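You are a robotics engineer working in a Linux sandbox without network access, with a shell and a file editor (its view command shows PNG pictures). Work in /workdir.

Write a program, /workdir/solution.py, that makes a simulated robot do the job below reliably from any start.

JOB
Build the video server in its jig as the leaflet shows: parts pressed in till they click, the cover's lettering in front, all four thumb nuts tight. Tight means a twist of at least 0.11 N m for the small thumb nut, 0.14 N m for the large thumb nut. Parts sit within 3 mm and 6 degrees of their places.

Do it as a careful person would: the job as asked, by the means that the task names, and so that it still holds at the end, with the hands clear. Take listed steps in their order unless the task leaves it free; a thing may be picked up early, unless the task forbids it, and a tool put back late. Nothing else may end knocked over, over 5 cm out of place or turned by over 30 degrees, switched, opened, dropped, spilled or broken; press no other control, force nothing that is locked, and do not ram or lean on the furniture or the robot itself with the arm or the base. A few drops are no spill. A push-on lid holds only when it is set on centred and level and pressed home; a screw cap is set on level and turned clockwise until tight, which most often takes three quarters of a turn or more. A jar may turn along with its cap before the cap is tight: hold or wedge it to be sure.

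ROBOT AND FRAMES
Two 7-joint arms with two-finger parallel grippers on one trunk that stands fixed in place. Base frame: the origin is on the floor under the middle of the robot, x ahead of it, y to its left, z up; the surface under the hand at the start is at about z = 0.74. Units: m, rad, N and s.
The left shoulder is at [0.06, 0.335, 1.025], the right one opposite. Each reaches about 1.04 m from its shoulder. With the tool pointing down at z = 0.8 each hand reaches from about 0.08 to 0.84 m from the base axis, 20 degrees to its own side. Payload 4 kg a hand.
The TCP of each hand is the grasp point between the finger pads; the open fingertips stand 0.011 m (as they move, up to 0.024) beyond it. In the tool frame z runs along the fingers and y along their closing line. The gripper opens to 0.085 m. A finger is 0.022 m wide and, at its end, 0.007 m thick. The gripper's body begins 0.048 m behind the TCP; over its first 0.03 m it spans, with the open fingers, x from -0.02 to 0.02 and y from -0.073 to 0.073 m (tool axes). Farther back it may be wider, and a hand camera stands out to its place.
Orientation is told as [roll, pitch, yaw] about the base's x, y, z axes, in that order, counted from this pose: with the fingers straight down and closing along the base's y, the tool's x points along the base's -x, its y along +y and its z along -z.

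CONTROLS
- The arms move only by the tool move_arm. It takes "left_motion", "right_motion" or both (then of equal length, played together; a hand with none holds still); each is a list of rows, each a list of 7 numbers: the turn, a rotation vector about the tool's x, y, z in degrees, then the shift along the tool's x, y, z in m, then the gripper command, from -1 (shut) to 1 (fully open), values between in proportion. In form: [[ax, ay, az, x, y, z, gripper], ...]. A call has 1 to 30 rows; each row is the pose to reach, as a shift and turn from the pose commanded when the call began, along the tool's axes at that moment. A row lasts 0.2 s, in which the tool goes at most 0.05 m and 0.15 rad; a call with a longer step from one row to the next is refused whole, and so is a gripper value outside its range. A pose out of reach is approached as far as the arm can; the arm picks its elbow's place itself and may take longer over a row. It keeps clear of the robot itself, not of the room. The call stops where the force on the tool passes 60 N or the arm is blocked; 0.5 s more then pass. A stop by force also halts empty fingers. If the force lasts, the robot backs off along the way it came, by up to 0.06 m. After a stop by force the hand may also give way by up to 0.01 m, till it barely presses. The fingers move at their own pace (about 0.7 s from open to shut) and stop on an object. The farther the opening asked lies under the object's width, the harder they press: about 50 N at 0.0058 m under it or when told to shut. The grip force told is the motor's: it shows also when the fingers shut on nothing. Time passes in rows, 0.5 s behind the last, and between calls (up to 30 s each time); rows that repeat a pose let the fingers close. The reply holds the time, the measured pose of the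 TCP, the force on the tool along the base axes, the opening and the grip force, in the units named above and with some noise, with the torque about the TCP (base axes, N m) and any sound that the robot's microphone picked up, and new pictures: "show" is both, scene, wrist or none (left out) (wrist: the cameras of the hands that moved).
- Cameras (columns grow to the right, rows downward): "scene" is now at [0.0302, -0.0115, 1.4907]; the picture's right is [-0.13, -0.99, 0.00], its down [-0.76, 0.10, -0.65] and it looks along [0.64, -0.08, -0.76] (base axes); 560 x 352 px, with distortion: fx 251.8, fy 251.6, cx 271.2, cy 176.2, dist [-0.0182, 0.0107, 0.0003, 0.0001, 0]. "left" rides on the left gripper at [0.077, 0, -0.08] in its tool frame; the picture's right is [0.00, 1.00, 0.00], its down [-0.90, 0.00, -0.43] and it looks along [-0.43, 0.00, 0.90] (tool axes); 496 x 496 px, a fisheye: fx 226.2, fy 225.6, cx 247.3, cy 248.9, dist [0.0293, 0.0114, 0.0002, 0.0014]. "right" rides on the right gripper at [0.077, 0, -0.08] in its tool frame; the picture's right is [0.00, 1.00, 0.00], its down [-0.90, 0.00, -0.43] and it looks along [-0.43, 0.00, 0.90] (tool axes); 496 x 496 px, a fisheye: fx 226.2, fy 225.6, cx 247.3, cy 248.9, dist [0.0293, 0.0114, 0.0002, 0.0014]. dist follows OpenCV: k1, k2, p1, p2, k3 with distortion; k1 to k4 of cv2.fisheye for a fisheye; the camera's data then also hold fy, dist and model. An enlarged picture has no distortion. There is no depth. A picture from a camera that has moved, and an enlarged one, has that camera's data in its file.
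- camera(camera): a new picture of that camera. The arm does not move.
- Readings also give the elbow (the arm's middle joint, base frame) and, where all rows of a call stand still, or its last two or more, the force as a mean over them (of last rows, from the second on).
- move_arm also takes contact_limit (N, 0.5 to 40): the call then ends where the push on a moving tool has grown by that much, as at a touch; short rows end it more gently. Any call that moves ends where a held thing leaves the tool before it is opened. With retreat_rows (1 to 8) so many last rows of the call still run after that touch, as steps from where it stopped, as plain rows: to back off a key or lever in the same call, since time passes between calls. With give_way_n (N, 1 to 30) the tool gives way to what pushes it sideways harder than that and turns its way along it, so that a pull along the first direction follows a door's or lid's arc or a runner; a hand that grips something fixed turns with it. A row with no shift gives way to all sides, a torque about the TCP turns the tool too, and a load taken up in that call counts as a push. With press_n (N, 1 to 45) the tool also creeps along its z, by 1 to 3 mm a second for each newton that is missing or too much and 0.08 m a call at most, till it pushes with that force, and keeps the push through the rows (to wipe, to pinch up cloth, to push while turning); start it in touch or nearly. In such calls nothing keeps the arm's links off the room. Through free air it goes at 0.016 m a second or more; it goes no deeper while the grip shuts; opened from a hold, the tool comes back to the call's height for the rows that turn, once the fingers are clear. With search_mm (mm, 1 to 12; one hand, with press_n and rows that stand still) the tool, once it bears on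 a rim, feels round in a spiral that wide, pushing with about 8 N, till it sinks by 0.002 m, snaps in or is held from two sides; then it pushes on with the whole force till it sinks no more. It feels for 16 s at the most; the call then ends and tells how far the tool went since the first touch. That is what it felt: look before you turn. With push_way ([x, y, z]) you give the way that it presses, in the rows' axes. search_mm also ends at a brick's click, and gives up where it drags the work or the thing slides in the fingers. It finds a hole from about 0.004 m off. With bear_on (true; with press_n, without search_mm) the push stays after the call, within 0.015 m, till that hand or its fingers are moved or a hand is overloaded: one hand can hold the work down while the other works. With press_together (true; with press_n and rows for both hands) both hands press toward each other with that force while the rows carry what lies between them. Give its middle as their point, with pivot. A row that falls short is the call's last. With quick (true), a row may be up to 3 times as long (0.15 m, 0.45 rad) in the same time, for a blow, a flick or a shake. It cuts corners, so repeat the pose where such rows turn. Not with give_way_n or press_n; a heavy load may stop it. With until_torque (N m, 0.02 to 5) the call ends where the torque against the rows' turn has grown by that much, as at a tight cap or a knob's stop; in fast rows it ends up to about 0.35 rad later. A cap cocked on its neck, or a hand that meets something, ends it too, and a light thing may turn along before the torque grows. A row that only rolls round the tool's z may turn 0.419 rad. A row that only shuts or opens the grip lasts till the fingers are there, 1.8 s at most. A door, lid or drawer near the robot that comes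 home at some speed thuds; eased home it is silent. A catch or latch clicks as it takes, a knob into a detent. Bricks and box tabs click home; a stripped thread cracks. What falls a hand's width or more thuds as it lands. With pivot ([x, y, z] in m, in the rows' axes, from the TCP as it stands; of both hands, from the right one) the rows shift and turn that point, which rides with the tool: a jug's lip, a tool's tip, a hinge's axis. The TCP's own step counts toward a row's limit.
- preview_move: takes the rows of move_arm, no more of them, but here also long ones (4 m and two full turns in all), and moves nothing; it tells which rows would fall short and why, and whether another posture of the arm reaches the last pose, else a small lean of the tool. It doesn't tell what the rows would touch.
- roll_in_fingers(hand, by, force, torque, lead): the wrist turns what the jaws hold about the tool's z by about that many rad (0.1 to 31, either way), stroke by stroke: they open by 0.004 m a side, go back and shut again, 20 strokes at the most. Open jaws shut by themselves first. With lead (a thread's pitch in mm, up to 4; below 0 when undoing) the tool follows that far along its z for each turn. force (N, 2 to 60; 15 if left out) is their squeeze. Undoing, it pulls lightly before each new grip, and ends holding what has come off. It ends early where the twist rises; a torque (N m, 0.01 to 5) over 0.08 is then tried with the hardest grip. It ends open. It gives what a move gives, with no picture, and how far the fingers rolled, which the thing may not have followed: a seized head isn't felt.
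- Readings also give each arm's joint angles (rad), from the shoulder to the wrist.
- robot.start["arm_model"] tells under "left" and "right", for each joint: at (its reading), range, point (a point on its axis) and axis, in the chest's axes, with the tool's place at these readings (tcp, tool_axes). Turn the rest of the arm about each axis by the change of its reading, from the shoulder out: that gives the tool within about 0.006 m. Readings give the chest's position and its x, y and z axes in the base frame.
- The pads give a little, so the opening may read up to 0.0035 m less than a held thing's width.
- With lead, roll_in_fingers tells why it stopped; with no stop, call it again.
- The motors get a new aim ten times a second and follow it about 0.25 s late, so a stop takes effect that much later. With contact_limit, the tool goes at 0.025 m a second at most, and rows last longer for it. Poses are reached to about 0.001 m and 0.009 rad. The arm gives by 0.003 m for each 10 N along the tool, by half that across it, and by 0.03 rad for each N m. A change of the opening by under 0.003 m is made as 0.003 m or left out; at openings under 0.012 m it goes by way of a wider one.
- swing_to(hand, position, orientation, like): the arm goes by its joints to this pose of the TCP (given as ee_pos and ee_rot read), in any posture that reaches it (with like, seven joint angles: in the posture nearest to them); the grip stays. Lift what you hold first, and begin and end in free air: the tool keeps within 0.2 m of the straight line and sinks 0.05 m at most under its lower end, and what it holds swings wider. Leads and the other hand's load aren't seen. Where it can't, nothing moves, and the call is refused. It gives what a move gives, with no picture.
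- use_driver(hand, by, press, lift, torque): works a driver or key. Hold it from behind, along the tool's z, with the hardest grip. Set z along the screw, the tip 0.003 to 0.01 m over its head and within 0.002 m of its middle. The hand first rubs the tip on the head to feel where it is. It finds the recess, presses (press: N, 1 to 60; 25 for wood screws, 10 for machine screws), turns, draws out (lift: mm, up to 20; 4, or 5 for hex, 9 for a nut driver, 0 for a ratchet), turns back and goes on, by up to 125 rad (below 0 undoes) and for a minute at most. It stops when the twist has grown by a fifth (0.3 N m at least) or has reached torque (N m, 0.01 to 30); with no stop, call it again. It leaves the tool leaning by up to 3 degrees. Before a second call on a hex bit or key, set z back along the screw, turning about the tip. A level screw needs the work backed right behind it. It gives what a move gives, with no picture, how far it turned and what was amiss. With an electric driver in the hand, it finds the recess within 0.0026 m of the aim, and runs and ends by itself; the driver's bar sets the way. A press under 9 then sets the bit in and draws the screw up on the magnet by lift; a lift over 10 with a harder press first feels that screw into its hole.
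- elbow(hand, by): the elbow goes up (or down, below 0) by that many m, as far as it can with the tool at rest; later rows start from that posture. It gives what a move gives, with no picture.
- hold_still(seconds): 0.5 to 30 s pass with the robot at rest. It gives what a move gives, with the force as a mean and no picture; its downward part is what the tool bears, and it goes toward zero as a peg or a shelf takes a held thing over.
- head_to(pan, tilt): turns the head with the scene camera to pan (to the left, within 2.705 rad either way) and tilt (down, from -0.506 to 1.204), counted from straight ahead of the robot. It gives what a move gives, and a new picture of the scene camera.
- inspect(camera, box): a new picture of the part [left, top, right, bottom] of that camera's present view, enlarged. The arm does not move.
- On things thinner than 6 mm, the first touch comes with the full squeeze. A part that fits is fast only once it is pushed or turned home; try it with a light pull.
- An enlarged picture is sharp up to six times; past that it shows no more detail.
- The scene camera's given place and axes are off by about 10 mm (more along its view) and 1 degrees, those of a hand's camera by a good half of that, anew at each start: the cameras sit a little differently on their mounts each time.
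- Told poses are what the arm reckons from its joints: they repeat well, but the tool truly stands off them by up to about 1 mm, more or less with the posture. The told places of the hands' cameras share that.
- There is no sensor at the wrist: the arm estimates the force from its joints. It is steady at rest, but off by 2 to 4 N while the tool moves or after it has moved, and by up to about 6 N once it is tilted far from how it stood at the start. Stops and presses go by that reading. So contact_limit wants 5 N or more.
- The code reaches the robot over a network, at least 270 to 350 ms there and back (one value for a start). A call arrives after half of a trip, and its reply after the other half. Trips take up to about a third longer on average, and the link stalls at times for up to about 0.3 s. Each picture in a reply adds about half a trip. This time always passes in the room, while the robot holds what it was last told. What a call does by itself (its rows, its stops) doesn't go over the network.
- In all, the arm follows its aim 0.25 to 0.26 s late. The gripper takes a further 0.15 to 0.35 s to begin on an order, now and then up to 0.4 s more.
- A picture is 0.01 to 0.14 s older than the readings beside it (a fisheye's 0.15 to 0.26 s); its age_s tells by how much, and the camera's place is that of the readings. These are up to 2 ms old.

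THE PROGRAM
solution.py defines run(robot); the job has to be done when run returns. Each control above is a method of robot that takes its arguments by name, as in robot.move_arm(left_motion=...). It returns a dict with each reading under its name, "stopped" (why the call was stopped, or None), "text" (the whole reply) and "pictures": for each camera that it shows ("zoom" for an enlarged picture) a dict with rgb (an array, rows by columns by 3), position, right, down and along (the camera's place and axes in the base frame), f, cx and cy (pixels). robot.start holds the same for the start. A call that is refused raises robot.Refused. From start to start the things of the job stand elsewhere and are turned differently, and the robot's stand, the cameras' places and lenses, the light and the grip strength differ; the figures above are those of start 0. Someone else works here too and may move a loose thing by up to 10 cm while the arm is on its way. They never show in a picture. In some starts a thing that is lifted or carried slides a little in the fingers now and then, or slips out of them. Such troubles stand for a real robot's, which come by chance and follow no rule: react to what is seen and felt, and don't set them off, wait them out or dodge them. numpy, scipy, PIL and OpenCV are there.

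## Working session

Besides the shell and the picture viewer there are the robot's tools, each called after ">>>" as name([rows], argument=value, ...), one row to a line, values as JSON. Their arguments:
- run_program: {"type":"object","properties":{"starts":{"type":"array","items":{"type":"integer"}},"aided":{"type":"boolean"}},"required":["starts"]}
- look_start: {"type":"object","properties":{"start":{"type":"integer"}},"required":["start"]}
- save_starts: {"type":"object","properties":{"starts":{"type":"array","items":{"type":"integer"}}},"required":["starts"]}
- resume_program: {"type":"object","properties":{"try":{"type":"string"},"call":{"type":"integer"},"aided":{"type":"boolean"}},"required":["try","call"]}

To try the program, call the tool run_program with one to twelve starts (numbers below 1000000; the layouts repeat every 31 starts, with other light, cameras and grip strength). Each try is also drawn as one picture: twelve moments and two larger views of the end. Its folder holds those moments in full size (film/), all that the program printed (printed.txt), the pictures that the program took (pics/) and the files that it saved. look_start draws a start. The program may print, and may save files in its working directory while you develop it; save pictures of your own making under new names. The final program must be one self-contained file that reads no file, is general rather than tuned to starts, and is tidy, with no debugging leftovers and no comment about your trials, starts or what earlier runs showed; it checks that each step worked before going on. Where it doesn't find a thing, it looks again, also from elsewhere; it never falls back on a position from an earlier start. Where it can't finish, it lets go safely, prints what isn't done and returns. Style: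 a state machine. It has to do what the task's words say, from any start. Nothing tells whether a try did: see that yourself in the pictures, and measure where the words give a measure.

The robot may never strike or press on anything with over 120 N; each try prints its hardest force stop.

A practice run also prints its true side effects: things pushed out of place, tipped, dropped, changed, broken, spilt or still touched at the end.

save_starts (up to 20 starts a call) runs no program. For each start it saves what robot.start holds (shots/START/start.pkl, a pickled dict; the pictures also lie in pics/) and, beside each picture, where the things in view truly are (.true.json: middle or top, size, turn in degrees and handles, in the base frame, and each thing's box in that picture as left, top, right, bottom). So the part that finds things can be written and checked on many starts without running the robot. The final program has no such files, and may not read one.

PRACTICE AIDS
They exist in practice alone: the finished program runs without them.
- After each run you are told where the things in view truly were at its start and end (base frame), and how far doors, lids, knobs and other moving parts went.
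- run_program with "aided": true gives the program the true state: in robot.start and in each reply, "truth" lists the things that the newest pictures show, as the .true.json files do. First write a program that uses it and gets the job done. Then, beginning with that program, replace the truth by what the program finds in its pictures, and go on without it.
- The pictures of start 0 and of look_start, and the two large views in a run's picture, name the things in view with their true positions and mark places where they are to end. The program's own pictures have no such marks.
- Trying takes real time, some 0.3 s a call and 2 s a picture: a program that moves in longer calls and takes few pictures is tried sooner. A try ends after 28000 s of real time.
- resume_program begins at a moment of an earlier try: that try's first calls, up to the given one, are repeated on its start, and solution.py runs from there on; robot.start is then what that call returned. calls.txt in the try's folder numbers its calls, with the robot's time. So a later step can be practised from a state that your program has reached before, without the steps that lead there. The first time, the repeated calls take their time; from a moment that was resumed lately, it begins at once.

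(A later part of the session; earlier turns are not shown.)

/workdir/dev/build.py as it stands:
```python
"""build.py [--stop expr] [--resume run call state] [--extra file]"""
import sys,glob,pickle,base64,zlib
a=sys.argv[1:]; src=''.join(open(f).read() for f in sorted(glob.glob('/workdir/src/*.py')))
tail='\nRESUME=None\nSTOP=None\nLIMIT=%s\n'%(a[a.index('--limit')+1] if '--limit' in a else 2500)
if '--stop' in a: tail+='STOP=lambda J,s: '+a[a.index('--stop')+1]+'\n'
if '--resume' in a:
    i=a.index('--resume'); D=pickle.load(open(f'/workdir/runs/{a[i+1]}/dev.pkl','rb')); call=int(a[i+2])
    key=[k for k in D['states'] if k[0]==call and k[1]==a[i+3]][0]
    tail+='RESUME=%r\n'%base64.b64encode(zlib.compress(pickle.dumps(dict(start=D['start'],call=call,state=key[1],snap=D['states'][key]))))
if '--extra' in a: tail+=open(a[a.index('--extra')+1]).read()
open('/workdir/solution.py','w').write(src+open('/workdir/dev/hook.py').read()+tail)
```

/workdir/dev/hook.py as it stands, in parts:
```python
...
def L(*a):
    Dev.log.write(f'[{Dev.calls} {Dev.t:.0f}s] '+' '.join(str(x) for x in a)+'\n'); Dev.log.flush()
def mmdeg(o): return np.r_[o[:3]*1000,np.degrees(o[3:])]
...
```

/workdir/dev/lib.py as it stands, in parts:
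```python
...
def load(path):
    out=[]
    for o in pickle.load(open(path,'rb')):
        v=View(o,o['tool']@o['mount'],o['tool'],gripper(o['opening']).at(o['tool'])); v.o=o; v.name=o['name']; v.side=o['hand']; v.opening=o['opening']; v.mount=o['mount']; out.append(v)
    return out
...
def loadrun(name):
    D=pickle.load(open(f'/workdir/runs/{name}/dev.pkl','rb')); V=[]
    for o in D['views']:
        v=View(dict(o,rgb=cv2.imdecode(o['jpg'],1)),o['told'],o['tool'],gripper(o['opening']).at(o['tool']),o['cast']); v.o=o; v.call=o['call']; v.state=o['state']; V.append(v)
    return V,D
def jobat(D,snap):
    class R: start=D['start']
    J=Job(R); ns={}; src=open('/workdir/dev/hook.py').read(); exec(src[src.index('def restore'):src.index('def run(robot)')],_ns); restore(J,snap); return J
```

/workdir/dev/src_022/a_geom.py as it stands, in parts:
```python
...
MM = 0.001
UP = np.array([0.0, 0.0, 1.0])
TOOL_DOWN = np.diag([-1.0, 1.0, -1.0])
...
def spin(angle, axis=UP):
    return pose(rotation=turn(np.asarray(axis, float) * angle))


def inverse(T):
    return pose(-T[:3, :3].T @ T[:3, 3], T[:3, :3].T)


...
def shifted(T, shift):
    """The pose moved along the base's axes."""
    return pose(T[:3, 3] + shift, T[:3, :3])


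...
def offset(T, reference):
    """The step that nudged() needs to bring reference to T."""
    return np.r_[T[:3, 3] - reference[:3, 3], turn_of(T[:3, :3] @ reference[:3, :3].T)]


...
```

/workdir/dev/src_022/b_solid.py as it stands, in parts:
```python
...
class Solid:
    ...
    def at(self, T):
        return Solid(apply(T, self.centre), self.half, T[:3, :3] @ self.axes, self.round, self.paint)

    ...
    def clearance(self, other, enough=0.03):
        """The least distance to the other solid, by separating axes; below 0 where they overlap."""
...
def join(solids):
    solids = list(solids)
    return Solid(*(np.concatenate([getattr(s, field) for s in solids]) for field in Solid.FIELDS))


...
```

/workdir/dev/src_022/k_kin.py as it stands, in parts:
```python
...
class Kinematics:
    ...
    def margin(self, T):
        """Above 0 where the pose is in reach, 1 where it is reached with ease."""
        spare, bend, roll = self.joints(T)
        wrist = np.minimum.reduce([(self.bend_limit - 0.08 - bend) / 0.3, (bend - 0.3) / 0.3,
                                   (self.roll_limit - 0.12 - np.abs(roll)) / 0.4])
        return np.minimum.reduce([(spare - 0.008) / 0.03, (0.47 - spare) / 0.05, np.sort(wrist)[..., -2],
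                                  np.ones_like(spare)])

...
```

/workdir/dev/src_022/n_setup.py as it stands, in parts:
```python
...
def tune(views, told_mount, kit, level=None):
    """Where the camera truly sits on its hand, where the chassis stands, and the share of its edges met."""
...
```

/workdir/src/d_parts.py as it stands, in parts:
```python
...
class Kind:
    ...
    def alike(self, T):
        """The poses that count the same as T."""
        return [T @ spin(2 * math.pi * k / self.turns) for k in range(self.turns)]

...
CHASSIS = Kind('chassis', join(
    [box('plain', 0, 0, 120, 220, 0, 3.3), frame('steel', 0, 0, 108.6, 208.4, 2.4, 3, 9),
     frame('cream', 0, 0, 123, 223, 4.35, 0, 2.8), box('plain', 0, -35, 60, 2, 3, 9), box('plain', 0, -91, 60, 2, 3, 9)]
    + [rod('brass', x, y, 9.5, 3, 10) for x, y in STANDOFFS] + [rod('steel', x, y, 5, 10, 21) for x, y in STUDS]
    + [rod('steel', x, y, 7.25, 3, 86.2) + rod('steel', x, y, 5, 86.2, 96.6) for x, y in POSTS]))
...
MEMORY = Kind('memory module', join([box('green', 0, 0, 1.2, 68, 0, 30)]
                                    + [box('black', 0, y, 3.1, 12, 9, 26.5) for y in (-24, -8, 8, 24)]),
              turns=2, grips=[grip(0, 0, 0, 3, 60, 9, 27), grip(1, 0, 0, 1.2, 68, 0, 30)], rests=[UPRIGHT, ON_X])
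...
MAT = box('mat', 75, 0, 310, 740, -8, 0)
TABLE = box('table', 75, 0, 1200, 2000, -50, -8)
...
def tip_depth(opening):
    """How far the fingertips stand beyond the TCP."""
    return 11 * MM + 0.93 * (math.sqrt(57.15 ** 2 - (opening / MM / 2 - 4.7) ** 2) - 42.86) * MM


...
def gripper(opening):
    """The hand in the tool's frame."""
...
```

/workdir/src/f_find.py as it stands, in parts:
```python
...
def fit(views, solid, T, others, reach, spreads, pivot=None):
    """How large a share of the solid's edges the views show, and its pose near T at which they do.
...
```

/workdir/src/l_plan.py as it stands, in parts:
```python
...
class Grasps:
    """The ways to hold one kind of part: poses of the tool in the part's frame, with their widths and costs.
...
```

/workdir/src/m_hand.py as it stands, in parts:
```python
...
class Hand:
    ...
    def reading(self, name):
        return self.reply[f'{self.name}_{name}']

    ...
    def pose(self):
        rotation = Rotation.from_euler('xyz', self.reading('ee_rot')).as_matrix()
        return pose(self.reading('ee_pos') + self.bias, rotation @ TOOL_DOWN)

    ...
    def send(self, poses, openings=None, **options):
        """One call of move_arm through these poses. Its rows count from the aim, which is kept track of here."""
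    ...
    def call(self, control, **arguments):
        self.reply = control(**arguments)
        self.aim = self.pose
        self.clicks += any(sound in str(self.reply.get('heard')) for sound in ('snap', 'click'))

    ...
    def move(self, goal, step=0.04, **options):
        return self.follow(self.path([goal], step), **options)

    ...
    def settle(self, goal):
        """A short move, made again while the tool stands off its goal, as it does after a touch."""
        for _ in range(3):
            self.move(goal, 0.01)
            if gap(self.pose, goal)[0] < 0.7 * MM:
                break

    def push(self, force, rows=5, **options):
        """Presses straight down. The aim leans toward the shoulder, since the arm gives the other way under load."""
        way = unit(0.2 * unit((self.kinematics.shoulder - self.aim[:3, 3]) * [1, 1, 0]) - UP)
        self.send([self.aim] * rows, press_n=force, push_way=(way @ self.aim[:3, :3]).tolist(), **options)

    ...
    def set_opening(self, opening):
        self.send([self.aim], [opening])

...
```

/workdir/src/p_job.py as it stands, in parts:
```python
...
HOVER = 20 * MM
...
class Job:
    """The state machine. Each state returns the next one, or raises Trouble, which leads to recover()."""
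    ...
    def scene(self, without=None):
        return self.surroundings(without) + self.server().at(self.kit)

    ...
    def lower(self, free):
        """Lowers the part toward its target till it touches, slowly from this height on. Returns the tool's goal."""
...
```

```bash
cd /workdir && sed -n '1,4p' runs/025_start0/log.txt | cut -c1-1200; for s in 0 19; do grep 'cmp\|touch\|tuned' runs/025_start$s/log.txt | cut -c1-190; done
```

```text
[0 0s] == set_up 
[3 7s] # kit [577. -76. 748.   0.   0.   0.]
[3 7s] == tune_cameras 
[5 11s] ['stopped', 'text', '2.16 times; it has an f, cx and cy of its own', 'truth', 'pictures'] 2.16 times; it has an f, cx and cy of its own
[6 11s] cmp right cam-reply [ 0.8  -0.8  -1.31 -0.06  0.05  0.01] cam-after [ 0.8  -0.6  -1.31  0.01 -0.05 -0.  ] in tool [-0.88  0.17  1.38]
[9 17s] cmp right cam-reply [ 1.03 -0.4  -1.41 -0.04  0.02 -0.1 ] cam-after [ 1.03 -0.2  -1.51 -0.04  0.02 -0.04] in tool [-0.35 -0.56  1.71]
[12 22s] cmp right cam-reply [ 0.37 -0.24 -1.54 -0.01 -0.01  0.01] cam-after [ 0.37 -0.34 -1.44 -0.01 -0.01  0.01] in tool [-0.31 -0.4   1.44]
[15 27s] cmp right cam-reply [ 0.55 -0.6  -1.69 -0.02  0.03  0.01] cam-after [ 0.45 -0.3  -1.39 -0.02  0.03 -0.04] in tool [-0.37  0.4   1.38]
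[18 33s] cmp right cam-reply [ 0.58 -0.2  -1.71 -0.03 -0.01 -0.07] cam-after [ 0.68 -0.4  -1.51 -0.03 -0.01  0.05] in tool [0.61 0.5  1.51]
[21 38s] cmp right cam-reply [ 0.74 -0.67 -1.35 -0.01  0.09  0.06] cam-after [ 0.74 -0.47 -1.25  0.01 -0.03 -0.05] in tool [ 0.59 -0.65  1.25]
[21 38s] # tuned right [581.35 -70.37 748.66   0.01  -0.1    0.02] 0.7942
[23 54s] # touch 0.7491 [-0.6  1.7  2.5]
[24 56s] # tuned right [581.31 -70.39 749.08   0.01  -0.1    0.04] 0.7943
[28 67s] cmp left cam-reply [-0.11 -0.56  0.54  0.01 -0.05  0.1 ] cam-after [-0.01 -0.46  0.04  0.06  0.06 -0.03] in tool [ 0.43 -0.15  0.07]
[31 72s] cmp left cam-reply [ 0.22 -0.55  0.2   0.04 -0.04  0.07] cam-after [ 0.22 -0.25  0.3  -0.07 -0.01  0.03] in tool [-0.38 -0.18 -0.15]
[34 77s] cmp left cam-reply [ 0.47 -0.08  0.28 -0.01 -0.06  0.05] cam-after [ 0.47 -0.08  0.18 -0.01 -0.06  0.05] in tool [-0.47  0.09 -0.18]
[37 83s] cmp left cam-reply [-0.18 -0.27 -0.39  0.1   0.02  0.05] cam-after [-0.18 -0.27 -0.19  0.1   0.02  0.05] in tool [0.32 0.07 0.19]
[40 89s] cmp left cam-reply [-0.   -0.24 -0.39  0.01  0.14  0.03] cam-after [-0.1  -0.34  0.01 -0.03  0.03  0.03] in tool [ 0.02  0.35 -0.01]
[43 94s] cmp left cam-reply [ 0.02 -0.23 -0.06  0.03  0.01  0.13] cam-after [-0.08 -0.23  0.04  0.03  0.01  0.07] in tool [-0.24  0.   -0.04]
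[43 94s] # tuned left [580.21 -70.71 749.58  -0.02  -0.07  -0.12] 0.8285
[45 107s] # touch 0.7485 [-0.7 -0.1  0.8]
[46 108s] # tuned left [580.28 -70.78 748.51  -0.02  -0.07  -0.07] 0.8284
[49 117s] cmp left cam-reply [ 0.16 -0.45 -0.25 -0.05  0.02  0.11] cam-after [ 0.16 -0.35 -0.05 -0.05  0.02 -0.01] in tool [-0.08  0.37  0.12]
[52 121s] cmp left cam-reply [-0.24  0.01 -0.11 -0.06  0.   -0.06] cam-after [ 0.16 -0.09 -0.01 -0.06  0.    0.05] in tool [0.07 0.15 0.08]
[55 125s] cmp left cam-reply [ 0.31 -0.61 -0.03  0.04  0.05  0.04] cam-after [ 0.11 -0.21  0.37 -0.01  0.02  0.01] in tool [ 0.13  0.32 -0.27]
[58 130s] cmp left cam-reply [-0.38 -0.34 -0.96  0.03  0.14  0.1 ] cam-after [-0.18 -0.44  0.24  0.04  0.07  0.01] in tool [ 0.18  0.4  -0.3 ]
[62 138s] cmp right cam-reply [ 0.69 -0.39 -0.85 -0.1  -0.23 -0.05] cam-after [ 1.09 -0.79 -1.55  0.05 -0.01 -0.05] in tool [-0.7   1.66  0.98]
[65 142s] cmp right cam-reply [ 0.69 -0.82 -1.43  0.08 -0.03 -0.16] cam-after [ 0.69 -0.62 -1.43 -0.04  0.02  0.09] in tool [-1.11  0.21  1.28]
[68 146s] cmp right cam-reply [ 0.76 -0.7  -1.89 -0.15 -0.03 -0.12] cam-after [ 0.76 -0.5  -1.69  0.08 -0.02 -0.  ] in tool [-1.08  0.17  1.57]
[71 150s] cmp right cam-reply [ 0.65 -0.42 -1.55  0.06 -0.09 -0.02] cam-after [ 0.65 -0.32 -1.65  0.06 -0.09 -0.02] in tool [-1.25  0.03  1.3 ]
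[6 10s] cmp right cam-reply [-0.04  2.03 -1.53 -0.09  0.1  -0.1 ] cam-after [-0.24  2.33 -1.73 -0.09  0.1  -0.1 ] in tool [ 2.12 -0.58  1.91]
[9 16s] cmp right cam-reply [-0.91  0.07 -2.38  0.03  0.01 -0.11] cam-after [-0.71  0.27 -2.48  0.03  0.01  0.  ] in tool [1.54 0.11 2.08]
[12 20s] cmp right cam-reply [-1.83  0.3  -1.75 -0.   -0.21 -0.07] cam-after [-1.53  0.2  -1.85 -0.05  0.07 -0.13] in tool [1.48 0.43 1.85]
[15 25s] cmp right cam-reply [-0.6   2.02 -2.12 -0.1   0.04 -0.02] cam-after [-0.6   2.12 -1.72 -0.1   0.04 -0.14] in tool [ 2.19 -0.25  1.71]
[18 30s] cmp right cam-reply [ 1.18  0.14 -1.83 -0.02  0.16 -0.15] cam-after [ 1.58  0.84 -1.63 -0.02  0.16 -0.15] in tool [ 1.7  -0.57  1.62]
[21 36s] cmp right cam-reply [ 0.39 -1.1  -1.54  0.05  0.21  0.  ] cam-after [ 0.39 -0.9  -1.64  0.05  0.21 -0.05] in tool [ 0.95 -0.24  1.63]
[21 36s] # tuned right [579.83 -69.85 747.31  -0.     0.08   0.1 ] 0.7904
[23 52s] # touch 0.7482 [-1.5  0.8  1.7]
[24 53s] # tuned right [579.75 -69.89 748.17  -0.     0.08   0.13] 0.7905
[28 64s] cmp left cam-reply [-0.12  0.09 -0.4   0.19  0.15 -0.05] cam-after [-0.02  0.09  0.1   0.15  0.05 -0.04] in tool [-0.06  0.01 -0.12]
[31 71s] cmp left cam-reply [-0.22  0.27  0.14  0.02 -0.03 -0.02] cam-after [-0.22  0.27  0.04  0.02 -0.03 -0.02] in tool [ 0.26  0.16 -0.17]
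[34 74s] cmp left cam-reply [ 0.37  0.13 -0.23 -0.   -0.18 -0.05] cam-after [-0.03 -0.07 -0.73  0.02  0.06 -0.05] in tool [ 0.   -0.08  0.73]
[37 80s] cmp left cam-reply [ 0.02  0.18 -0.12  0.11  0.14 -0.11] cam-after [-0.08  0.08  0.08  0.16  0.12 -0.  ] in tool [-0.05  0.11 -0.08]
[40 85s] cmp left cam-reply [ 0.33  0.42  0.13 -0.02  0.28  0.07] cam-after [ 0.33  0.42  0.33 -0.02  0.28  0.02] in tool [ 0.15 -0.51 -0.33]
[43 90s] cmp left cam-reply [-0.31 -0.62  0.54 -0.2   0.09 -0.1 ] cam-after [-0.21 -0.42  0.14 -0.1   0.05  0.01] in tool [-0.46 -0.05 -0.14]
[43 90s] # tuned left [580.76 -70.08 748.79  -0.05  -0.01  -0.16] 0.8263
[45 103s] # touch 0.7489 [-0.8 -0.3  2.7]
[46 104s] # tuned left [580.75 -70.07 748.89  -0.05  -0.01  -0.16] 0.8263
[49 112s] cmp left cam-reply [ 0.18  0.34 -0.15  0.14  0.29 -0.01] cam-after [-0.22  0.24  0.25 -0.13  0.12 -0.15] in tool [ 0.05 -0.25 -0.32]
[52 116s] cmp left cam-reply [-0.61 -0.19  0.68 -0.08  0.16 -0.1 ] cam-after [-0.21 -0.09  0.18 -0.08  0.16 -0.1 ] in tool [-0.13  0.03 -0.25]
[55 120s] cmp left cam-reply [ 0.22  0.41  0.21 -0.02  0.24 -0.  ] cam-after [-0.08  0.51  0.31 -0.07  0.21 -0.02] in tool [ 0.32 -0.4  -0.31]
[58 124s] cmp left cam-reply [ 0.27 -0.38  0.14 -0.03  0.25  0.01] cam-after [-0.13 -0.18 -0.16  0.05  0.19 -0.  ] in tool [-0.07  0.24  0.08]
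[62 132s] cmp right cam-reply [ 0.45  1.7  -0.74 -0.12  0.03 -0.04] cam-after [ 0.85  2.1  -0.84 -0.06  0.24 -0.01] in tool [1.68 0.02 1.74]
[65 136s] cmp right cam-reply [ 0.23  2.35 -1.05  0.04  0.14 -0.1 ] cam-after [ 0.33  2.55 -1.05 -0.07  0.13  0.02] in tool [ 2.03 -0.2   1.89]
[68 140s] cmp right cam-reply [ 0.43  2.23 -0.71 -0.29  0.14 -0.15] cam-after [ 0.33  1.93 -1.11 -0.    0.16 -0.04] in tool [ 1.42 -0.18  1.74]
[71 144s] cmp right cam-reply [-0.86  2.38 -0.94 -0.2   0.23 -0.06] cam-after [-1.16  2.28 -0.94 -0.08  0.06 -0.04] in tool [ 1.92 -0.24  1.91]
```

```bash
cd /workdir && cat > dev/t.py <<'E'
exec(open('/workdir/dev/lib.py').read())
np.set_printoptions(precision=2)
for r in ('025_start0','025_start19'):
    V,D=loadrun(r); E=pickle.load(open(f'/workdir/runs/{r}/ee.pkl','rb')); J=jobat(D,V[-1].o['snap'])
    for k,h in enumerate(J.hands):
        vs=V[6*k:6*k+6]; es=E[6*k:6*k+6]; tools=[v.tool.copy() for v in vs]
        for v in vs: v.cast=h.cast
        for mode in ('cam','eepos','ee','replypos'):
            for v,T,e in zip(vs,tools,es):
                v.tool={'cam':T,'eepos':pose(e[1][:3,3],T[:3,:3]),'ee':e[1],'replypos':pose(e[0][:3,3],T[:3,:3])}[mode]
            mount,kit,share=tune(vs,h.told_mount,J.kit)
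            res=[]
            for v in vs:
                v.pose=v.told=v.tool@mount
                s,T=fit([v],CHASSIS.solid,kit,(MAT+TABLE).at(kit),0.002,(0.005,0.005,0.03,0.02,0.02,0.03))
                res.append(offset(inverse(v.told)@T,inverse(v.told)@kit))
            res=np.array(res)
            print(r,h.name,mode,'kit',kit[:3,3]*1000,'mount',mount[:3,3]*1000,'res mm',res[:,:3].std(0)*1000,'deg',np.degrees(res[:,3:].std(0)))
E
python dev/t.py
```

```text
025_start0 right cam kit [581.35 -70.37 748.66] mount [ 74.74  -4.12 -84.73] res mm [0.14 0.15 0.2 ] deg [0.05 0.05 0.02]
025_start0 right eepos kit [580.77 -69.95 749.4 ] mount [ 75.58  -3.82 -85.38] res mm [0.19 0.23 0.19] deg [0.05 0.05 0.01]
025_start0 right ee kit [580.75 -69.89 749.2 ] mount [ 75.56  -3.87 -85.19] res mm [0.18 0.19 0.18] deg [0.06 0.06 0.02]
025_start0 right replypos kit [580.75 -69.9  749.56] mount [ 75.55  -3.81 -85.44] res mm [0.21 0.3  0.26] deg [0.05 0.06 0.02]
025_start0 left cam kit [580.21 -70.71 749.58] mount [ 83.24  -3.97 -78.85] res mm [0.12 0.16 0.28] deg [0.06 0.04 0.02]
025_start0 left eepos kit [580.21 -70.44 748.83] mount [ 83.54  -3.9  -78.22] res mm [0.09 0.24 0.25] deg [0.06 0.04 0.02]
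025_start0 left ee kit [580.27 -70.43 748.87] mount [ 83.58  -4.08 -78.19] res mm [0.17 0.29 0.22] deg [0.05 0.04 0.03]
025_start0 left replypos kit [580.15 -70.43 748.79] mount [ 83.57  -3.86 -78.14] res mm [0.16 0.26 0.29] deg [0.06 0.04 0.02]
025_start19 right cam kit [579.83 -69.85 747.31] mount [ 68.82   1.   -79.46] res mm [0.14 0.06 0.25] deg [0.04 0.04 0.01]
025_start19 right eepos kit [579.9  -70.41 747.91] mount [ 68.69   0.44 -80.07] res mm [0.21 0.11 0.2 ] deg [0.04 0.04 0.02]
025_start19 right ee kit [580.22 -70.33 748.13] mount [ 68.76   0.47 -80.15] res mm [0.2  0.15 0.26] deg [0.04 0.06 0.05]
025_start19 right replypos kit [580.03 -70.18 747.77] mount [ 68.68   0.61 -79.89] res mm [0.33 0.18 0.31] deg [0.04 0.04 0.02]
025_start19 left cam kit [580.76 -70.08 748.79] mount [ 67.18  -5.97 -76.78] res mm [0.17 0.19 0.32] deg [0.02 0.03 0.03]
025_start19 left eepos kit [580.8  -70.14 749.21] mount [ 67.04  -6.1  -77.23] res mm [0.21 0.27 0.48] deg [0.02 0.03 0.03]
025_start19 left ee kit [581.11 -70.19 749.06] mount [ 67.15  -6.08 -76.93] res mm [0.23 0.3  0.45] deg [0.06 0.04 0.04]
025_start19 left replypos kit [580.73 -70.06 749.58] mount [ 66.92  -6.04 -77.64] res mm [0.2  0.27 0.41] deg [0.03 0.02 0.03]
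```

```bash
cd /workdir && cat > dev/x.py <<'E'
def insert(self):
    part, hand, target = self.part, self.hand, self.move.target
    home = self.lower(target.rise - HOVER)
    def show(tag): L(tag,mmdeg(offset(hand.pose,home)),'F',hand.force,'w',hand.opening,hand.reply['stopped'])
    def hold(tag): hand.call(self.robot.hold_still,seconds=1.5); show(tag)
    def cycle(name,load,unload):
        L('---',name); load(); show('loaded'); unload(); show('unloaded')
        hand.set_opening(0.022); show('opened'); hold('held')
        hand.move(shifted(hand.pose,0.025*UP),step=0.015); show('risen'); hold('held')
        hand.settle(shifted(home,0.01*UP)); hand.settle(shifted(home,-0.0*UP)); hand.set_opening(0.0); show('regripped')
    p34=lambda: hand.push(34)
    cycle('old',p34,lambda: hand.push(5,3))
    cycle('long',p34,lambda: hand.push(3,12))
    cycle('give',p34,lambda: hand.send([hand.aim]*8,give_way_n=3))
    cycle('none',p34,lambda: None)
    cycle('search',lambda: hand.push(12,3,search_mm=4),lambda: hand.push(5,3))
    cycle('search2',lambda: hand.push(12,3,search_mm=2),lambda: hand.push(3,12))
    return None
Job.insert=insert
E
python dev/build.py --resume 023_start0 63 insert --extra dev/x.py
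```

```text
(no output)
```

>>> resume_program(try="023_start0", call=63)

```text
start 0: the program ran to its end; ended at 319 s after 71 calls; force stops 0; side effects: nv board is still touched; picture: runs/026_start0/film.png
truly, at the start (base frame, m): main board middle [0.742, -0.051, 0.766], turned 89.0 degrees; server cover middle [0.74, 0.165, 0.804], turned -90.0 degrees; small thumb nut middle [0.58, 0.08, 0.753], turned -90.0 degrees; small thumb nut middle [0.593, 0.116, 0.753], turned -134.0 degrees; heat sink middle [0.715, -0.16, 0.76], turned -90.0 degrees; memory module middle [0.635, 0.11, 0.763], turned -90.0 degrees; network card middle [0.546, 0.303, 0.752], turned 108.0 degrees; power block middle [0.616, 0.316, 0.752], turned 84.0 degrees; cooling fan middle [0.63, -0.411, 0.753], turned -49.0 degrees; disk cage middle [0.751, -0.252, 0.763], turned 117.0 degrees; small disk middle [0.735, -0.33, 0.783], turned -90.0 degrees; small disk middle [0.735, -0.39, 0.783], turned -90.0 degrees; large thumb nut middle [0.6, -0.225, 0.754], turned -90.0 degrees; large thumb nut middle [0.6, -0.275, 0.754], turned -90.0 degrees; server chassis middle [0.58, -0.07, 0.797], turned -90.0 degrees; server kit board middle [0.655, -0.07, 0.749], turned -90.0 degrees
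truly, at the end (base frame, m): main board middle [0.581, -0.034, 0.766], turned -90.0 degrees; server cover middle [0.74, 0.165, 0.804], turned -90.0 degrees; small thumb nut middle [0.58, 0.08, 0.753], turned -90.0 degrees; small thumb nut middle [0.593, 0.116, 0.753], turned -134.0 degrees; heat sink middle [0.715, -0.16, 0.76], turned -90.0 degrees; memory module middle [0.635, 0.11, 0.763], turned -90.0 degrees; network card middle [0.546, 0.304, 0.751], turned 113.0 degrees; power block middle [0.616, 0.316, 0.752], turned 84.0 degrees; cooling fan middle [0.63, -0.411, 0.753], turned -49.0 degrees; disk cage middle [0.751, -0.252, 0.763], turned 117.0 degrees; small disk middle [0.735, -0.33, 0.783], turned -90.0 degrees; small disk middle [0.735, -0.39, 0.783], turned -90.0 degrees; large thumb nut middle [0.6, -0.225, 0.754], turned -90.0 degrees; large thumb nut middle [0.6, -0.275, 0.754], turned -90.0 degrees; server chassis middle [0.58, -0.07, 0.797], turned -90.0 degrees; server kit board middle [0.655, -0.07, 0.749], turned -90.0 degrees
seated 0 calls 134 pics 0 cpu 0
```

```bash
cd /workdir && cat runs/026_start0/log.txt | cut -c1-200
```

```text
[64 0s] == insert main board
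[67 189s]     move_arm {'contact_limit': 7} stopped in row 7 (right hand): CONTACT 
[67 189s] # down main board [-0.29  0.37 10.04 -0.03  0.16  0.21] F [-3.   0.7 -2.1] w 0.0161
[67 189s] --- old
[68 191s] loaded [-1.19 -0.43 -0.86  0.03 -0.35  0.09] F [-2.77  0.24 10.2 ] w 0.0161 None
[69 192s] unloaded [-1.09 -0.33 -0.86  0.03 -0.12  0.09] F [-1.91  1.04 10.8 ] w 0.0161 None
[70 194s] opened [-0.69 -0.43 -0.76  0.14 -0.35  0.21] F [-1.24  1.48  0.17] w 0.0221 None
[71 196s] held [-0.79 -0.43 -0.86  0.14 -0.24  0.21] F [-1.19  1.53  0.14] w 0.0221 None
[72 198s]     off right 2 [-1.7  -0.9  -4.5   0.   -0.11 -0.12] F [-2.9  2.  -1. ] w 0.0221 0.0
[72 198s] risen [-2.49 -1.33 19.64  0.14 -0.35  0.09] F [-2.9  2.  -1. ] w 0.0221 None
[73 200s] held [-2.49 -1.23 19.84  0.14 -0.24  0.09] F [-2.88  2.04 -0.87] w 0.0221 None
[78 206s] regripped [ 0.11  0.17  0.84 -0.26  0.28 -0.31] F [-1.65  1.23  0.29] w 0.0161 None
[78 206s] --- long
[79 208s] loaded [-0.09  0.07  0.54  0.14 -0.75 -0.2 ] F [-5.65 -0.85 21.86] w 0.0161 None
[80 211s] unloaded [ 0.31  0.17  0.64  0.02 -0.06 -0.14] F [-2.74  0.93  7.03] w 0.0161 None
[81 213s]     off right 1 [ 0.  -0.5 -2.2  0.   0.   0. ] F [-1.7   1.45  1.37] w 0.0221 0.1
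[81 213s] opened [ 0.31 -0.33 -1.56  0.02 -0.06 -0.14] F [-1.7   1.45  1.37] w 0.0221 None
[82 215s] held [ 0.21 -0.43 -1.66  0.02  0.05 -0.14] F [-1.12  2.34 -0.98] w 0.0221 None
[83 216s] risen [-0.19 -0.53 23.44  0.02 -0.06 -0.14] F [-1.1  0.5  0. ] w 0.0221 None
[84 219s] held [-0.09 -0.53 23.14  0.02 -0.06 -0.14] F [-1.33  0.64  0.34] w 0.0221 None
[90 226s] regripped [ 0.11 -0.03  0.44 -0.43  0.11 -0.08] F [-0.38  1.26  0.92] w 0.0161 None
[90 226s] --- give
[91 228s] loaded [ 0.11  0.07  0.24 -0.15 -0.81 -0.08] F [-4.15 -2.14 21.95] w 0.0161 None
[92 230s]     off right 8 [-2.2  -1.2   0.   -0.11  0.57  0.06] F [1.98 1.92 9.08] w 0.0161 49.7
[92 230s] unloaded [-2.09 -1.13  0.24 -0.26 -0.24 -0.02] F [1.98 1.92 9.08] w 0.0161 None
[93 232s] opened [-3.49 -0.83 -1.06 -0.15  0.34 -0.02] F [0.18 1.95 2.62] w 0.0221 None
[94 234s] held [-3.39 -0.83 -0.96 -0.15  0.28 -0.02] F [-1.18  2.6   1.61] w 0.0221 None
[95 235s] risen [-3.69 -0.83 23.74 -0.15  0.28 -0.02] F [-1.7  0.6  0.8] w 0.0221 None
[96 238s] held [-3.59 -0.83 24.14 -0.15  0.28 -0.02] F [-1.66  0.63  1.26] w 0.0221 None
[100 243s] regripped [-0.39 -0.23 -0.56  0.25 -0.01 -0.02] F [-0.4   1.11  0.53] w 0.0161 None
[100 243s] --- none
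[101 245s] loaded [-0.49 -0.53 -0.66  0.43 -0.92 -0.03] F [-4.57 -1.91 21.75] w 0.0161 None
[101 245s] unloaded [-0.49 -0.53 -0.66  0.43 -0.92 -0.03] F [-4.57 -1.91 21.75] w 0.0161 None
[102 247s] opened [-0.49 -0.83 -0.66  0.43 -0.92 -0.03] F [-0.6   0.32 -0.25] w 0.0221 None
[103 249s] held [-0.49 -0.73 -0.66  0.43 -0.92 -0.03] F [-0.39  0.25 -0.38] w 0.0221 None
[104 251s]     off right 2 [ -3.2   -2.2  -24.5   -0.29   0.74   0.01] F [-1.2  0.8 -0.9] w 0.0221 0.2
[104 251s]     short right [ -3.2   -2.2  -24.5   -0.29   0.74   0.01] [0.346, 1.04, -0.339, 1.047, 0.326, 1.096, 0.897] margin 1.0
[104 251s] risen [-3.69 -2.93 -0.16  0.14 -0.18 -0.02] F [-1.2  0.8 -0.9] w 0.0221 None
[105 253s] held [-3.69 -3.03 -0.26  0.14 -0.18 -0.02] F [-1.22  0.87 -1.  ] w 0.0221 None
[111 260s] regripped [ 0.01  0.07 -0.16 -0.38 -0.06 -0.02] F [-0.56  1.53 -1.03] w 0.0161 None
[111 260s] --- search
[112 267s]     move_arm {'press_n': 12, 'push_way': [-0.09, -0.18, 0.98], 'search_mm': 4} stopped in row 3 (right hand): it sank and bears again, or is held from two sides {'the right tool went since 
[112 267s] loaded [-2.49 -0.23 -0.16  0.37 -1.04  0.2 ] F [-0.27  3.99  6.57] w 0.0161 stopped in row 3 (right hand): it sank and bears again, or is held from two sides; the commanded pose is now the 
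[113 269s] unloaded [-2.19 -0.23 -0.26  0.37 -1.09  0.14] F [-1.12  3.86  3.9 ] w 0.0161 None
[114 271s] opened [-2.29 -0.23 -0.26  0.37 -1.04  0.2 ] F [-1.56  4.23  1.16] w 0.0221 None
[115 274s] held [-2.29 -0.23 -0.26  0.37 -1.04  0.2 ] F [-1.53  4.26  1.04] w 0.0221 None
[116 275s]     off right 2 [-0.4 -0.1 -3.9 -0.  -0.  -0. ] F [-1.3  1.4 -0.8] w 0.0221 0.0
[116 275s] risen [-2.69 -0.33 20.84  0.37 -1.04  0.2 ] F [-1.3  1.4 -0.8] w 0.0221 None
[117 277s] held [-2.69 -0.43 20.64  0.37 -1.04  0.2 ] F [-1.31  1.43 -0.82] w 0.0221 None
[123 284s] regripped [-0.49  0.77 -0.46  0.03  0.17 -0.08] F [-1.88  1.05 -0.61] w 0.0161 None
[123 284s] --- search2
[124 302s]     move_arm {'press_n': 12, 'push_way': [-0.1, -0.17, 0.98], 'search_mm': 2}  {'the right tool went since the first touch': [-0.002, 0.0015, -0.0003]}
[124 302s] loaded [-2.29  2.17 -1.06  0.15 -1.15  0.89] F [ 0.85 -1.31  7.6 ] w 0.0161 None
[125 305s] unloaded [-2.19  2.57 -1.06  0.15 -1.09  1.41] F [ 5.1  -1.02  2.1 ] w 0.0161 None
[126 307s] opened [-2.19  2.37 -1.06  0.15 -1.09  1.41] F [-0.79 -0.03 -1.4 ] w 0.0221 None
[127 310s] held [-2.19  2.37 -1.06  0.15 -1.09  1.41] F [-0.78 -0.08 -1.45] w 0.0221 None
[128 311s]     off right 2 [-5.8   2.   -3.5   0.1   0.46  0.98] F [-2.   0.1 -0.5] w 0.0221 0.0
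[128 311s]     short right [-5.8   2.   -3.5   0.1   0.46  0.98] [0.356, 1.007, -0.346, 1.049, 0.325, 1.119, 0.925] margin 1.0
[128 311s] risen [-7.99  4.37 20.44  0.27 -0.63  2.38] F [-2.   0.1 -0.5] w 0.0221 None
[129 313s] held [-7.09  4.87 20.84  0.27 -0.63  2.38] F [-1.36 -0.26 -0.98] w 0.0221 None
[134 319s] regripped [-0.09  0.67  0.54 -0.03 -0.01  0.09] F [-1.9   0.56  0.17] w 0.0161 None
```

```bash
cd /workdir && cat > dev/x.py <<'E'
def insert(self):
    part, hand, target = self.part, self.hand, self.move.target
    home = self.lower(target.rise - HOVER); hand.push(20,8); hand.push(3,12)
    def show(tag): L(tag,mmdeg(offset(hand.pose,home)),'F',hand.force,'w',hand.opening,hand.reply['stopped'])
    def cycle(name,load,reset,before=lambda:None):
        L('---',name); load(); show('loaded'); before()
        hand.set_opening(0.022); show('opened'); reset(); show('reset')
        hand.move(shifted(hand.pose,0.04*UP),step=0.05); show('risen')
        hand.settle(shifted(home,0.01*UP)); hand.settle(shifted(home,-0.0*UP)); hand.set_opening(0.0); show('regripped')
    p34=lambda: hand.push(34)
    def txt(): L(hand.reply['text'][:1500])
    def lim(): hand.send([shifted(hand.aim,0.002*UP)],contact_limit=0.5); show('lim')
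    def elb(): hand.call(self.robot.elbow,hand=hand.name,by=0.001); show('elb')
    def swing():
        T=shifted(hand.pose,0.001*UP)
        hand.call(self.robot.swing_to,hand=hand.name,position=(T[:3,3]-hand.bias).tolist(),orientation=list(hand.reading('ee_rot')),like=list(hand.reading('joint angles')))
    for name,f in (('elbow',elb),('swing',swing)):
        try: cycle(name,p34,f,txt if name=='elbow' else lambda:None)
        except self.robot.Refused as e: L('refused',e); hand.move(shifted(hand.pose,0.04*UP),step=0.05); hand.settle(shifted(home,0.01*UP)); hand.settle(home); hand.set_opening(0.0)
    cycle('limit shut',p34,lambda:None,lim)
    cycle('limit open',p34,lim)
    cycle('bear',lambda: hand.push(20,5,bear_on=True),lambda:None)
    def two(): hand.push(12,3,search_mm=2); show('s')
    cycle('search alone',two,lambda:None)
    return None
Job.insert=insert
E
python dev/build.py --resume 023_start0 63 insert --extra dev/x.py
```

```text
(no output)
```

>>> resume_program(try="023_start0", call=63)

```text
start 0: the program ran to its end; ended at 281 s after 56 calls; force stops 0; side effects: nv board is still touched; picture: runs/027_start0/film.png
truly, at the start (base frame, m): main board middle [0.742, -0.051, 0.766], turned 89.0 degrees; server cover middle [0.74, 0.165, 0.804], turned -90.0 degrees; small thumb nut middle [0.58, 0.08, 0.753], turned -90.0 degrees; small thumb nut middle [0.593, 0.116, 0.753], turned -134.0 degrees; heat sink middle [0.715, -0.16, 0.76], turned -90.0 degrees; memory module middle [0.635, 0.11, 0.763], turned -90.0 degrees; network card middle [0.546, 0.303, 0.752], turned 108.0 degrees; power block middle [0.616, 0.316, 0.752], turned 84.0 degrees; cooling fan middle [0.63, -0.411, 0.753], turned -49.0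 degrees; disk cage middle [0.751, -0.252, 0.763], turned 117.0 degrees; small disk middle [0.735, -0.33, 0.783], turned -90.0 degrees; small disk middle [0.735, -0.39, 0.783], turned -90.0 degrees; large thumb nut middle [0.6, -0.225, 0.754], turned -90.0 degrees; large thumb nut middle [0.6, -0.275, 0.754], turned -90.0 degrees; server chassis middle [0.58, -0.07, 0.797], turned -90.0 degrees; server kit board middle [0.655, -0.07, 0.749], turned -90.0 degrees
truly, at the end (base frame, m): main board middle [0.58, -0.034, 0.766], turned -90.0 degrees; server cover middle [0.74, 0.165, 0.804], turned -90.0 degrees; small thumb nut middle [0.58, 0.08, 0.753], turned -90.0 degrees; small thumb nut middle [0.593, 0.116, 0.753], turned -134.0 degrees; heat sink middle [0.715, -0.16, 0.76], turned -90.0 degrees; memory module middle [0.635, 0.11, 0.763], turned -90.0 degrees; network card middle [0.546, 0.304, 0.751], turned 113.0 degrees; power block middle [0.616, 0.316, 0.752], turned 84.0 degrees; cooling fan middle [0.63, -0.411, 0.753], turned -49.0 degrees; disk cage middle [0.751, -0.252, 0.763], turned 117.0 degrees; small disk middle [0.735, -0.33, 0.783], turned -90.0 degrees; small disk middle [0.735, -0.39, 0.783], turned -90.0 degrees; large thumb nut middle [0.6, -0.225, 0.754], turned -90.0 degrees; large thumb nut middle [0.6, -0.275, 0.754], turned -90.0 degrees; server chassis middle [0.581, -0.07, 0.797], turned -90.0 degrees; server kit board middle [0.655, -0.07, 0.749], turned -90.0 degrees
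seated 0 calls 119 pics 0 cpu 0
```

```bash
cd /workdir && cat runs/027_start0/log.txt | cut -c1-250
```

```text
[64 0s] == insert main board
[67 189s]     move_arm {'contact_limit': 7} stopped in row 7 (right hand): CONTACT 
[67 189s] # down main board [-0.29  0.37 10.04 -0.03  0.16  0.21] F [-3.   0.7 -2.1] w 0.0161
[69 194s] --- elbow
[70 196s] loaded [-1.49 -0.63 -0.96  0.14 -0.64  0.09] F [-2.49 -1.59 23.03] w 0.0161 None
[70 196s] time_s: 196.3
left_ee_pos: [0.3586, 0.3592, 1.0294]
left_ee_rot: [-0.004, -0.002, 1.204]
left_wrist_force: [-0.5, 0.5, 0.8]
left_mean force: [-0.51, 0.49, 0.81]
left_ft_torque: [0.0, -0.04, -0.13]
left_width: 0.0848
left_grasp_force: 0.1
left_joint angles: [-0.473, 0.021, -0.377, 1.899, 0.009, 1.22, 2.03]
left_elbow: [0.0629, 0.338, 1.4462]
right_ee_pos: [0.6221, -0.0284, 0.7896]
right_ee_rot: [0.014, 0.005, -1.569]
right_wrist_force: [-3.8, -2.5, 32.6]
right_mean force: [-2.49, -1.59, 23.03]
right_ft_torque: [-0.48, 0.3, -0.2]
right_width: 0.0161
right_grasp_force: 50.0
right_joint angles: [0.347, 1.044, -0.344, 1.042, 0.337, 1.091, 0.892]
right_elbow: [0.4028, -0.2119, 1.2381]
right joints allow a turn about the tool's z of: [4.538, -2.443]
chest position: [-0.0008, -0.0001, 1.0248]
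chest axes: [[1.0, 0.0, 0.0008], [0.0, 1.0, 0.0], [-0.0008, 0.0, 1.0]]
head pan, tilt: [-0.122, 0.869]
[71 198s] opened [-0.59 -0.53 -1.46  0.14 -0.64  0.09] F [-0.01  1.44  1.94] w 0.0221 None
[72 199s] elb [-0.59 -0.53 -1.26  0.14 -0.64  0.09] F [0.  1.4 0.7] w 0.0221 None
[72 199s] reset [-0.59 -0.53 -1.26  0.14 -0.64  0.09] F [0.  1.4 0.7] w 0.0221 None
[73 201s]     off right 1 [ -4.7   -2.   -23.1   -0.17   0.69   0.  ] F [-2.3  1.5  0.3] w 0.0221 0.2
[73 201s]     short right [ -4.7   -2.   -23.1   -0.17   0.69   0.  ] [0.346, 1.021, -0.349, 1.033, 0.326, 1.134, 0.897] margin 1.0
[73 201s] risen [-5.29 -2.53 15.64 -0.03  0.05  0.09] F [-2.3  1.5  0.3] w 0.0221 None
[78 206s] regripped [-0.29 -0.13 -0.56 -0.03  0.05 -0.42] F [-2.18  1.4  -1.66] w 0.0161 None
[78 206s] --- swing
[79 208s] loaded [-0.49 -0.13 -0.76  0.25 -0.87 -0.2 ] F [-6.11 -1.07 19.76] w 0.0161 None
[80 211s] opened [-0.19 -0.23 -0.76  0.25 -0.75 -0.14] F [-2.2   1.8  -0.31] w 0.0221 None
[81 212s] reset [-0.29 -0.33  0.24  0.25 -0.75 -0.14] F [-0.8  0.9 -0.3] w 0.0221 None
[82 213s] risen [-0.19 -0.63 40.24  0.37 -0.75 -0.14] F [0.4 1.7 0. ] w 0.0221 None
[87 219s] regripped [ 0.31  0.77  0.34  0.25 -0.12  0.27] F [-2.11  1.23  1.16] w 0.0161 None
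[87 219s] --- limit shut
[88 221s] loaded [ 0.11  0.67  0.14  0.66 -0.87  0.09] F [-6.2  -1.66 22.38] w 0.0161 None
[89 223s]     move_arm {'contact_limit': 0.5} stopped in row 1 (right hand): CONTACT 
[89 223s] lim [ 0.21  0.57  0.14  0.77 -0.75  0.2 ] F [-4.8 -0.8  4.8] w 0.0161 stopped in row 1 (right hand): the force on the tool changed by as much as was asked; the commanded pose now lies on the row's line, as far along as the tool got
[90 224s] opened [ 0.11  0.67  0.14  0.77 -0.86  0.2 ] F [-1.21  0.6   1.36] w 0.0221 None
[90 224s] reset [ 0.11  0.67  0.14  0.77 -0.86  0.2 ] F [-1.21  0.6   1.36] w 0.0221 None
[91 226s] risen [ 0.11  0.17 39.94  0.71 -0.92  0.09] F [-0.9  1.9  0.9] w 0.0221 None
[94 230s] regripped [ 0.31  0.17  0.04 -0.15 -0.12  0.21] F [-1.3   1.41  0.21] w 0.0161 None
[94 230s] --- limit open
[95 232s] loaded [ 0.11 -0.03 -0.16  0.14 -0.75  0.09] F [-5.58 -0.9  22.4 ] w 0.0161 None
[96 234s] opened [ 0.11 -0.23 -0.16  0.25 -0.87  0.09] F [-1.5   1.45  1.32] w 0.0221 None
[97 236s]     move_arm {'contact_limit': 0.5} stopped in row 1 (right hand): CONTACT 
[97 236s] lim [-0.69 -0.13 -5.76  0.02 -0.06  0.09] F [-0.7  0.7  1.4] w 0.0221 stopped in row 1 (right hand): the force on the tool changed by as much as was asked; the commanded pose now lies on the row's line, as far along as the tool got
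[97 236s] reset [-0.69 -0.13 -5.76  0.02 -0.06  0.09] F [-0.7  0.7  1.4] w 0.0221 stopped in row 1 (right hand): the force on the tool changed by as much as was asked; the commanded pose now lies on the row's line, as far along as the tool got
[98 237s]     off right 1 [ 0.2  -1.1  -6.5   0.12 -0.29 -0.  ] F [ 0.7  0.4 -1.5] w 0.0221 0.0
[98 237s]     short right [ 0.2  -1.1  -6.5   0.12 -0.29 -0.  ] [0.347, 1.012, -0.344, 1.009, 0.316, 1.157, 0.909] margin 1.0
[98 237s] risen [-0.49 -1.23 27.74  0.14 -0.35  0.09] F [ 0.7  0.4 -1.5] w 0.0221 None
[99 238s]     off right 2 [-2.29 -0.23 -9.76  0.14  0.39  0.1 ] F [-0.6  1.3  1.3] w 0.0221 0.1
[99 238s]     short right [-2.29 -0.23 -9.76  0.14  0.39  0.1 ] [0.349, 1.051, -0.339, 1.019, 0.319, 1.117, 0.906] margin 1.0
[100 239s]     off right 2 [-0.39 -0.73 -4.66 -0.03  0.17 -0.31] F [-1.2  1.  -0.6] w 0.0221 0.0
[103 243s] regripped [-0.29 -0.43 -0.36 -0.15  0.28 -0.31] F [-1.46  0.64  1.34] w 0.0161 None
[103 243s] --- bear
[104 245s]     move_arm {'press_n': 20, 'push_way': [-0.1, -0.17, 0.98], 'bear_on': True}  {'right_still pressing with': 20}
[104 245s] loaded [-0.19 -0.23 -0.46 -0.15 -0.06 -0.31] F [-3.73 -0.58 16.37] w 0.0161 None
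[105 246s]     off right 1 [-0.7  -0.4  -6.3   0.17 -0.12 -0.  ] F [-2.24 -0.17 15.04] w 0.0224 0.9
[105 246s] opened [-0.89 -0.63 -6.76  0.02 -0.18 -0.31] F [-2.24 -0.17 15.04] w 0.0224 None
[105 246s] reset [-0.89 -0.63 -6.76  0.02 -0.18 -0.31] F [-2.24 -0.17 15.04] w 0.0224 None
[106 248s]     off right 1 [-2.7  -1.5  -9.3  -0.17  0.23  0.  ] F [-1.2  2.2 -1.3] w 0.0221 0.1
[106 248s]     short right [-2.7  -1.5  -9.3  -0.17  0.23  0.  ] [0.351, 1.014, -0.339, 1.019, 0.314, 1.152, 0.901] margin 1.0
[106 248s] risen [-3.59 -2.13 23.94 -0.15  0.05 -0.31] F [-1.2  2.2 -1.3] w 0.0221 None
[112 255s] regripped [-0.09  0.67 -0.06  0.14 -0.06  0.09] F [-1.49  1.09  0.74] w 0.0161 None
[112 255s] --- search alone
[113 272s]     move_arm {'press_n': 12, 'push_way': [-0.1, -0.18, 0.98], 'search_mm': 2}  {'the right tool went since the first touch': [-0.0009, -0.0003, -0.0004]}
[113 272s] s [-1.09  0.57 -0.36  0.48 -0.41 -0.14] F [-2.41  1.16  7.62] w 0.0161 None
[113 272s] loaded [-1.09  0.57 -0.36  0.48 -0.41 -0.14] F [-2.41  1.16  7.62] w 0.0161 None
[114 274s] opened [-1.09  0.67 -0.36  0.48 -0.52 -0.14] F [-2.63  0.91 -1.52] w 0.0221 None
[114 274s] reset [-1.09  0.67 -0.36  0.48 -0.52 -0.14] F [-2.63  0.91 -1.52] w 0.0221 None
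[115 275s]     off right 1 [-3.2   0.   -7.5  -0.34  0.34  0.06] F [0.5 1.4 1.2] w 0.0221 0.1
[115 275s]     short right [-3.2   0.   -7.5  -0.34  0.34  0.06] [0.354, 1.002, -0.339, 1.014, 0.307, 1.162, 0.904] margin 1.0
[115 275s] risen [-4.29  0.67 32.14  0.14 -0.18 -0.08] F [0.5 1.4 1.2] w 0.0221 None
[119 281s] regripped [-0.49  0.37 -0.56 -0.15  0.16  0.21] F [-1.31  2.1   0.74] w 0.0161 None
```

```bash
cd /workdir && cat > dev/t.py <<'E'
exec(open('/workdir/dev/lib.py').read())
np.set_printoptions(precision=2)
V,D=loadrun('023_start0')
ks=list(D['states'].keys())
for key in [k for k in ks if k[1]=='screw']:
    J=jobat(D,D['states'][key]); p=J.part; scene=J.scene(p); kind=p.kind; nut=J.kit@p.seat
    width=2*kind.grips[0][1].half[0,1]
    for extra in (5,8):
        jaws=gripper(width)+gripper(width+extra*MM); out=[]
        for bite in (3.4,4,4.5,5,6,7,8):
            above=pose(nut[:3,3]+UP*(kind.size[2]-bite*MM+tip_depth(width)),TOOL_DOWN)
            free=np.array([jaws.at(above@spin(a)).clearance(scene,3*MM)>0.3*MM for a in np.arange(0,2*np.pi,0.05)])
            run=best=0
            for f in np.r_[free,free]: run=run+1 if f else 0; best=max(best,run)
            out.append(round(best*0.05,2))
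        print(key,kind.name,extra,out)
key=[k for k in ks if k[1]=='plan' and k[0]==227][0]
J=jobat(D,D['states'][key]); p=J.part; scene=J.scene(p); g=Grasps(MEMORY)
for i in np.nonzero(g.firm)[0]:
    t=g.tools[i]
    if t[2,2]>-0.95: continue
    w=g.widths[i]
    src=join([gripper(w),gripper(w+8*MM)]).at(p.pose@t).clearance(scene,8*MM)
    dst=[join([gripper(w),gripper(w+6*MM)]).at(T@t).clearance(scene,8*MM)*1000 for T in MEMORY.alike(J.kit@p.seat)]
    if abs(t[1,3])<0.001 and t[2,2]<-0.999: print(t[:3,3]*1000,t[:3,0],round(src*1000,1),np.array(dst),[h.kinematics.margin((p.pose@t)[None])[0].round(2) for h in J.hands])
print(p.pose)
E
python dev/t.py
```

```text
(88, 'screw') small thumb nut 5 [12.6, 12.6, 1.4, 1.4, 1.4, 1.4, 1.4]
(88, 'screw') small thumb nut 8 [12.6, 12.6, 12.6, 1.4, 1.4, 1.4, 1.4]
(127, 'screw') small thumb nut 5 [2.35, 2.35, 0.15, 0.15, 0.15, 0.1, 0.1]
(127, 'screw') small thumb nut 8 [2.35, 2.35, 0.15, 0.1, 0.1, 0.1, 0.1]
(427, 'screw') large thumb nut 5 [12.6, 12.6, 12.6, 12.6, 12.6, 12.6, 12.6]
(427, 'screw') large thumb nut 8 [12.6, 12.6, 12.6, 12.6, 12.6, 12.6, 12.6]
(464, 'screw') large thumb nut 5 [12.6, 12.6, 12.6, 12.6, 12.6, 12.6, 12.6]
(464, 'screw') large thumb nut 8 [12.6, 12.6, 12.6, 12.6, 12.6, 12.6, 12.6]
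[ 0.    0.   47.41] [ 0.  1. -0.] -1.9 [8. 8.] [np.float64(-0.35), np.float64(1.0)]
[ 0.    0.   47.41] [ 0. -1.  0.] -1.9 [8. 8.] [np.float64(-0.35), np.float64(1.0)]
[ 0.    0.   45.91] [ 0.  1. -0.] -2.7 [8. 8.] [np.float64(-0.35), np.float64(1.0)]
[ 0.    0.   45.91] [ 0. -1.  0.] -2.7 [8. 8.] [np.float64(-0.35), np.float64(1.0)]
[ 0.    0.   43.91] [ 0.  1. -0.] -3.8 [8. 8.] [np.float64(-0.34), np.float64(1.0)]
[ 0.    0.   43.91] [ 0. -1.  0.] -3.8 [8. 8.] [np.float64(-0.34), np.float64(1.0)]
[ 0.    0.   41.91] [ 0.  1. -0.] -5.0 [8. 8.] [np.float64(-0.33), np.float64(1.0)]
[ 0.    0.   41.91] [ 0. -1.  0.] -5.0 [8. 8.] [np.float64(-0.33), np.float64(1.0)]
[ 0.    0.   37.91] [ 0.  1. -0.] -7.2 [7.12 7.12] [np.float64(-0.32), np.float64(1.0)]
[ 0.    0.   37.91] [ 0. -1.  0.] -7.2 [7.12 7.12] [np.float64(-0.32), np.float64(1.0)]
[ 0.    0.   30.91] [ 0.  1. -0.] -11.1 [0.2 0.2] [np.float64(-0.29), np.float64(1.0)]
[ 0.    0.   30.91] [ 0. -1.  0.] -11.1 [0.2 0.2] [np.float64(-0.29), np.float64(1.0)]
[[-1.    0.    0.02  0.64]
 [-0.   -1.   -0.    0.11]
 [ 0.02 -0.    1.    0.75]
 [ 0.    0.    0.    1.  ]]
```

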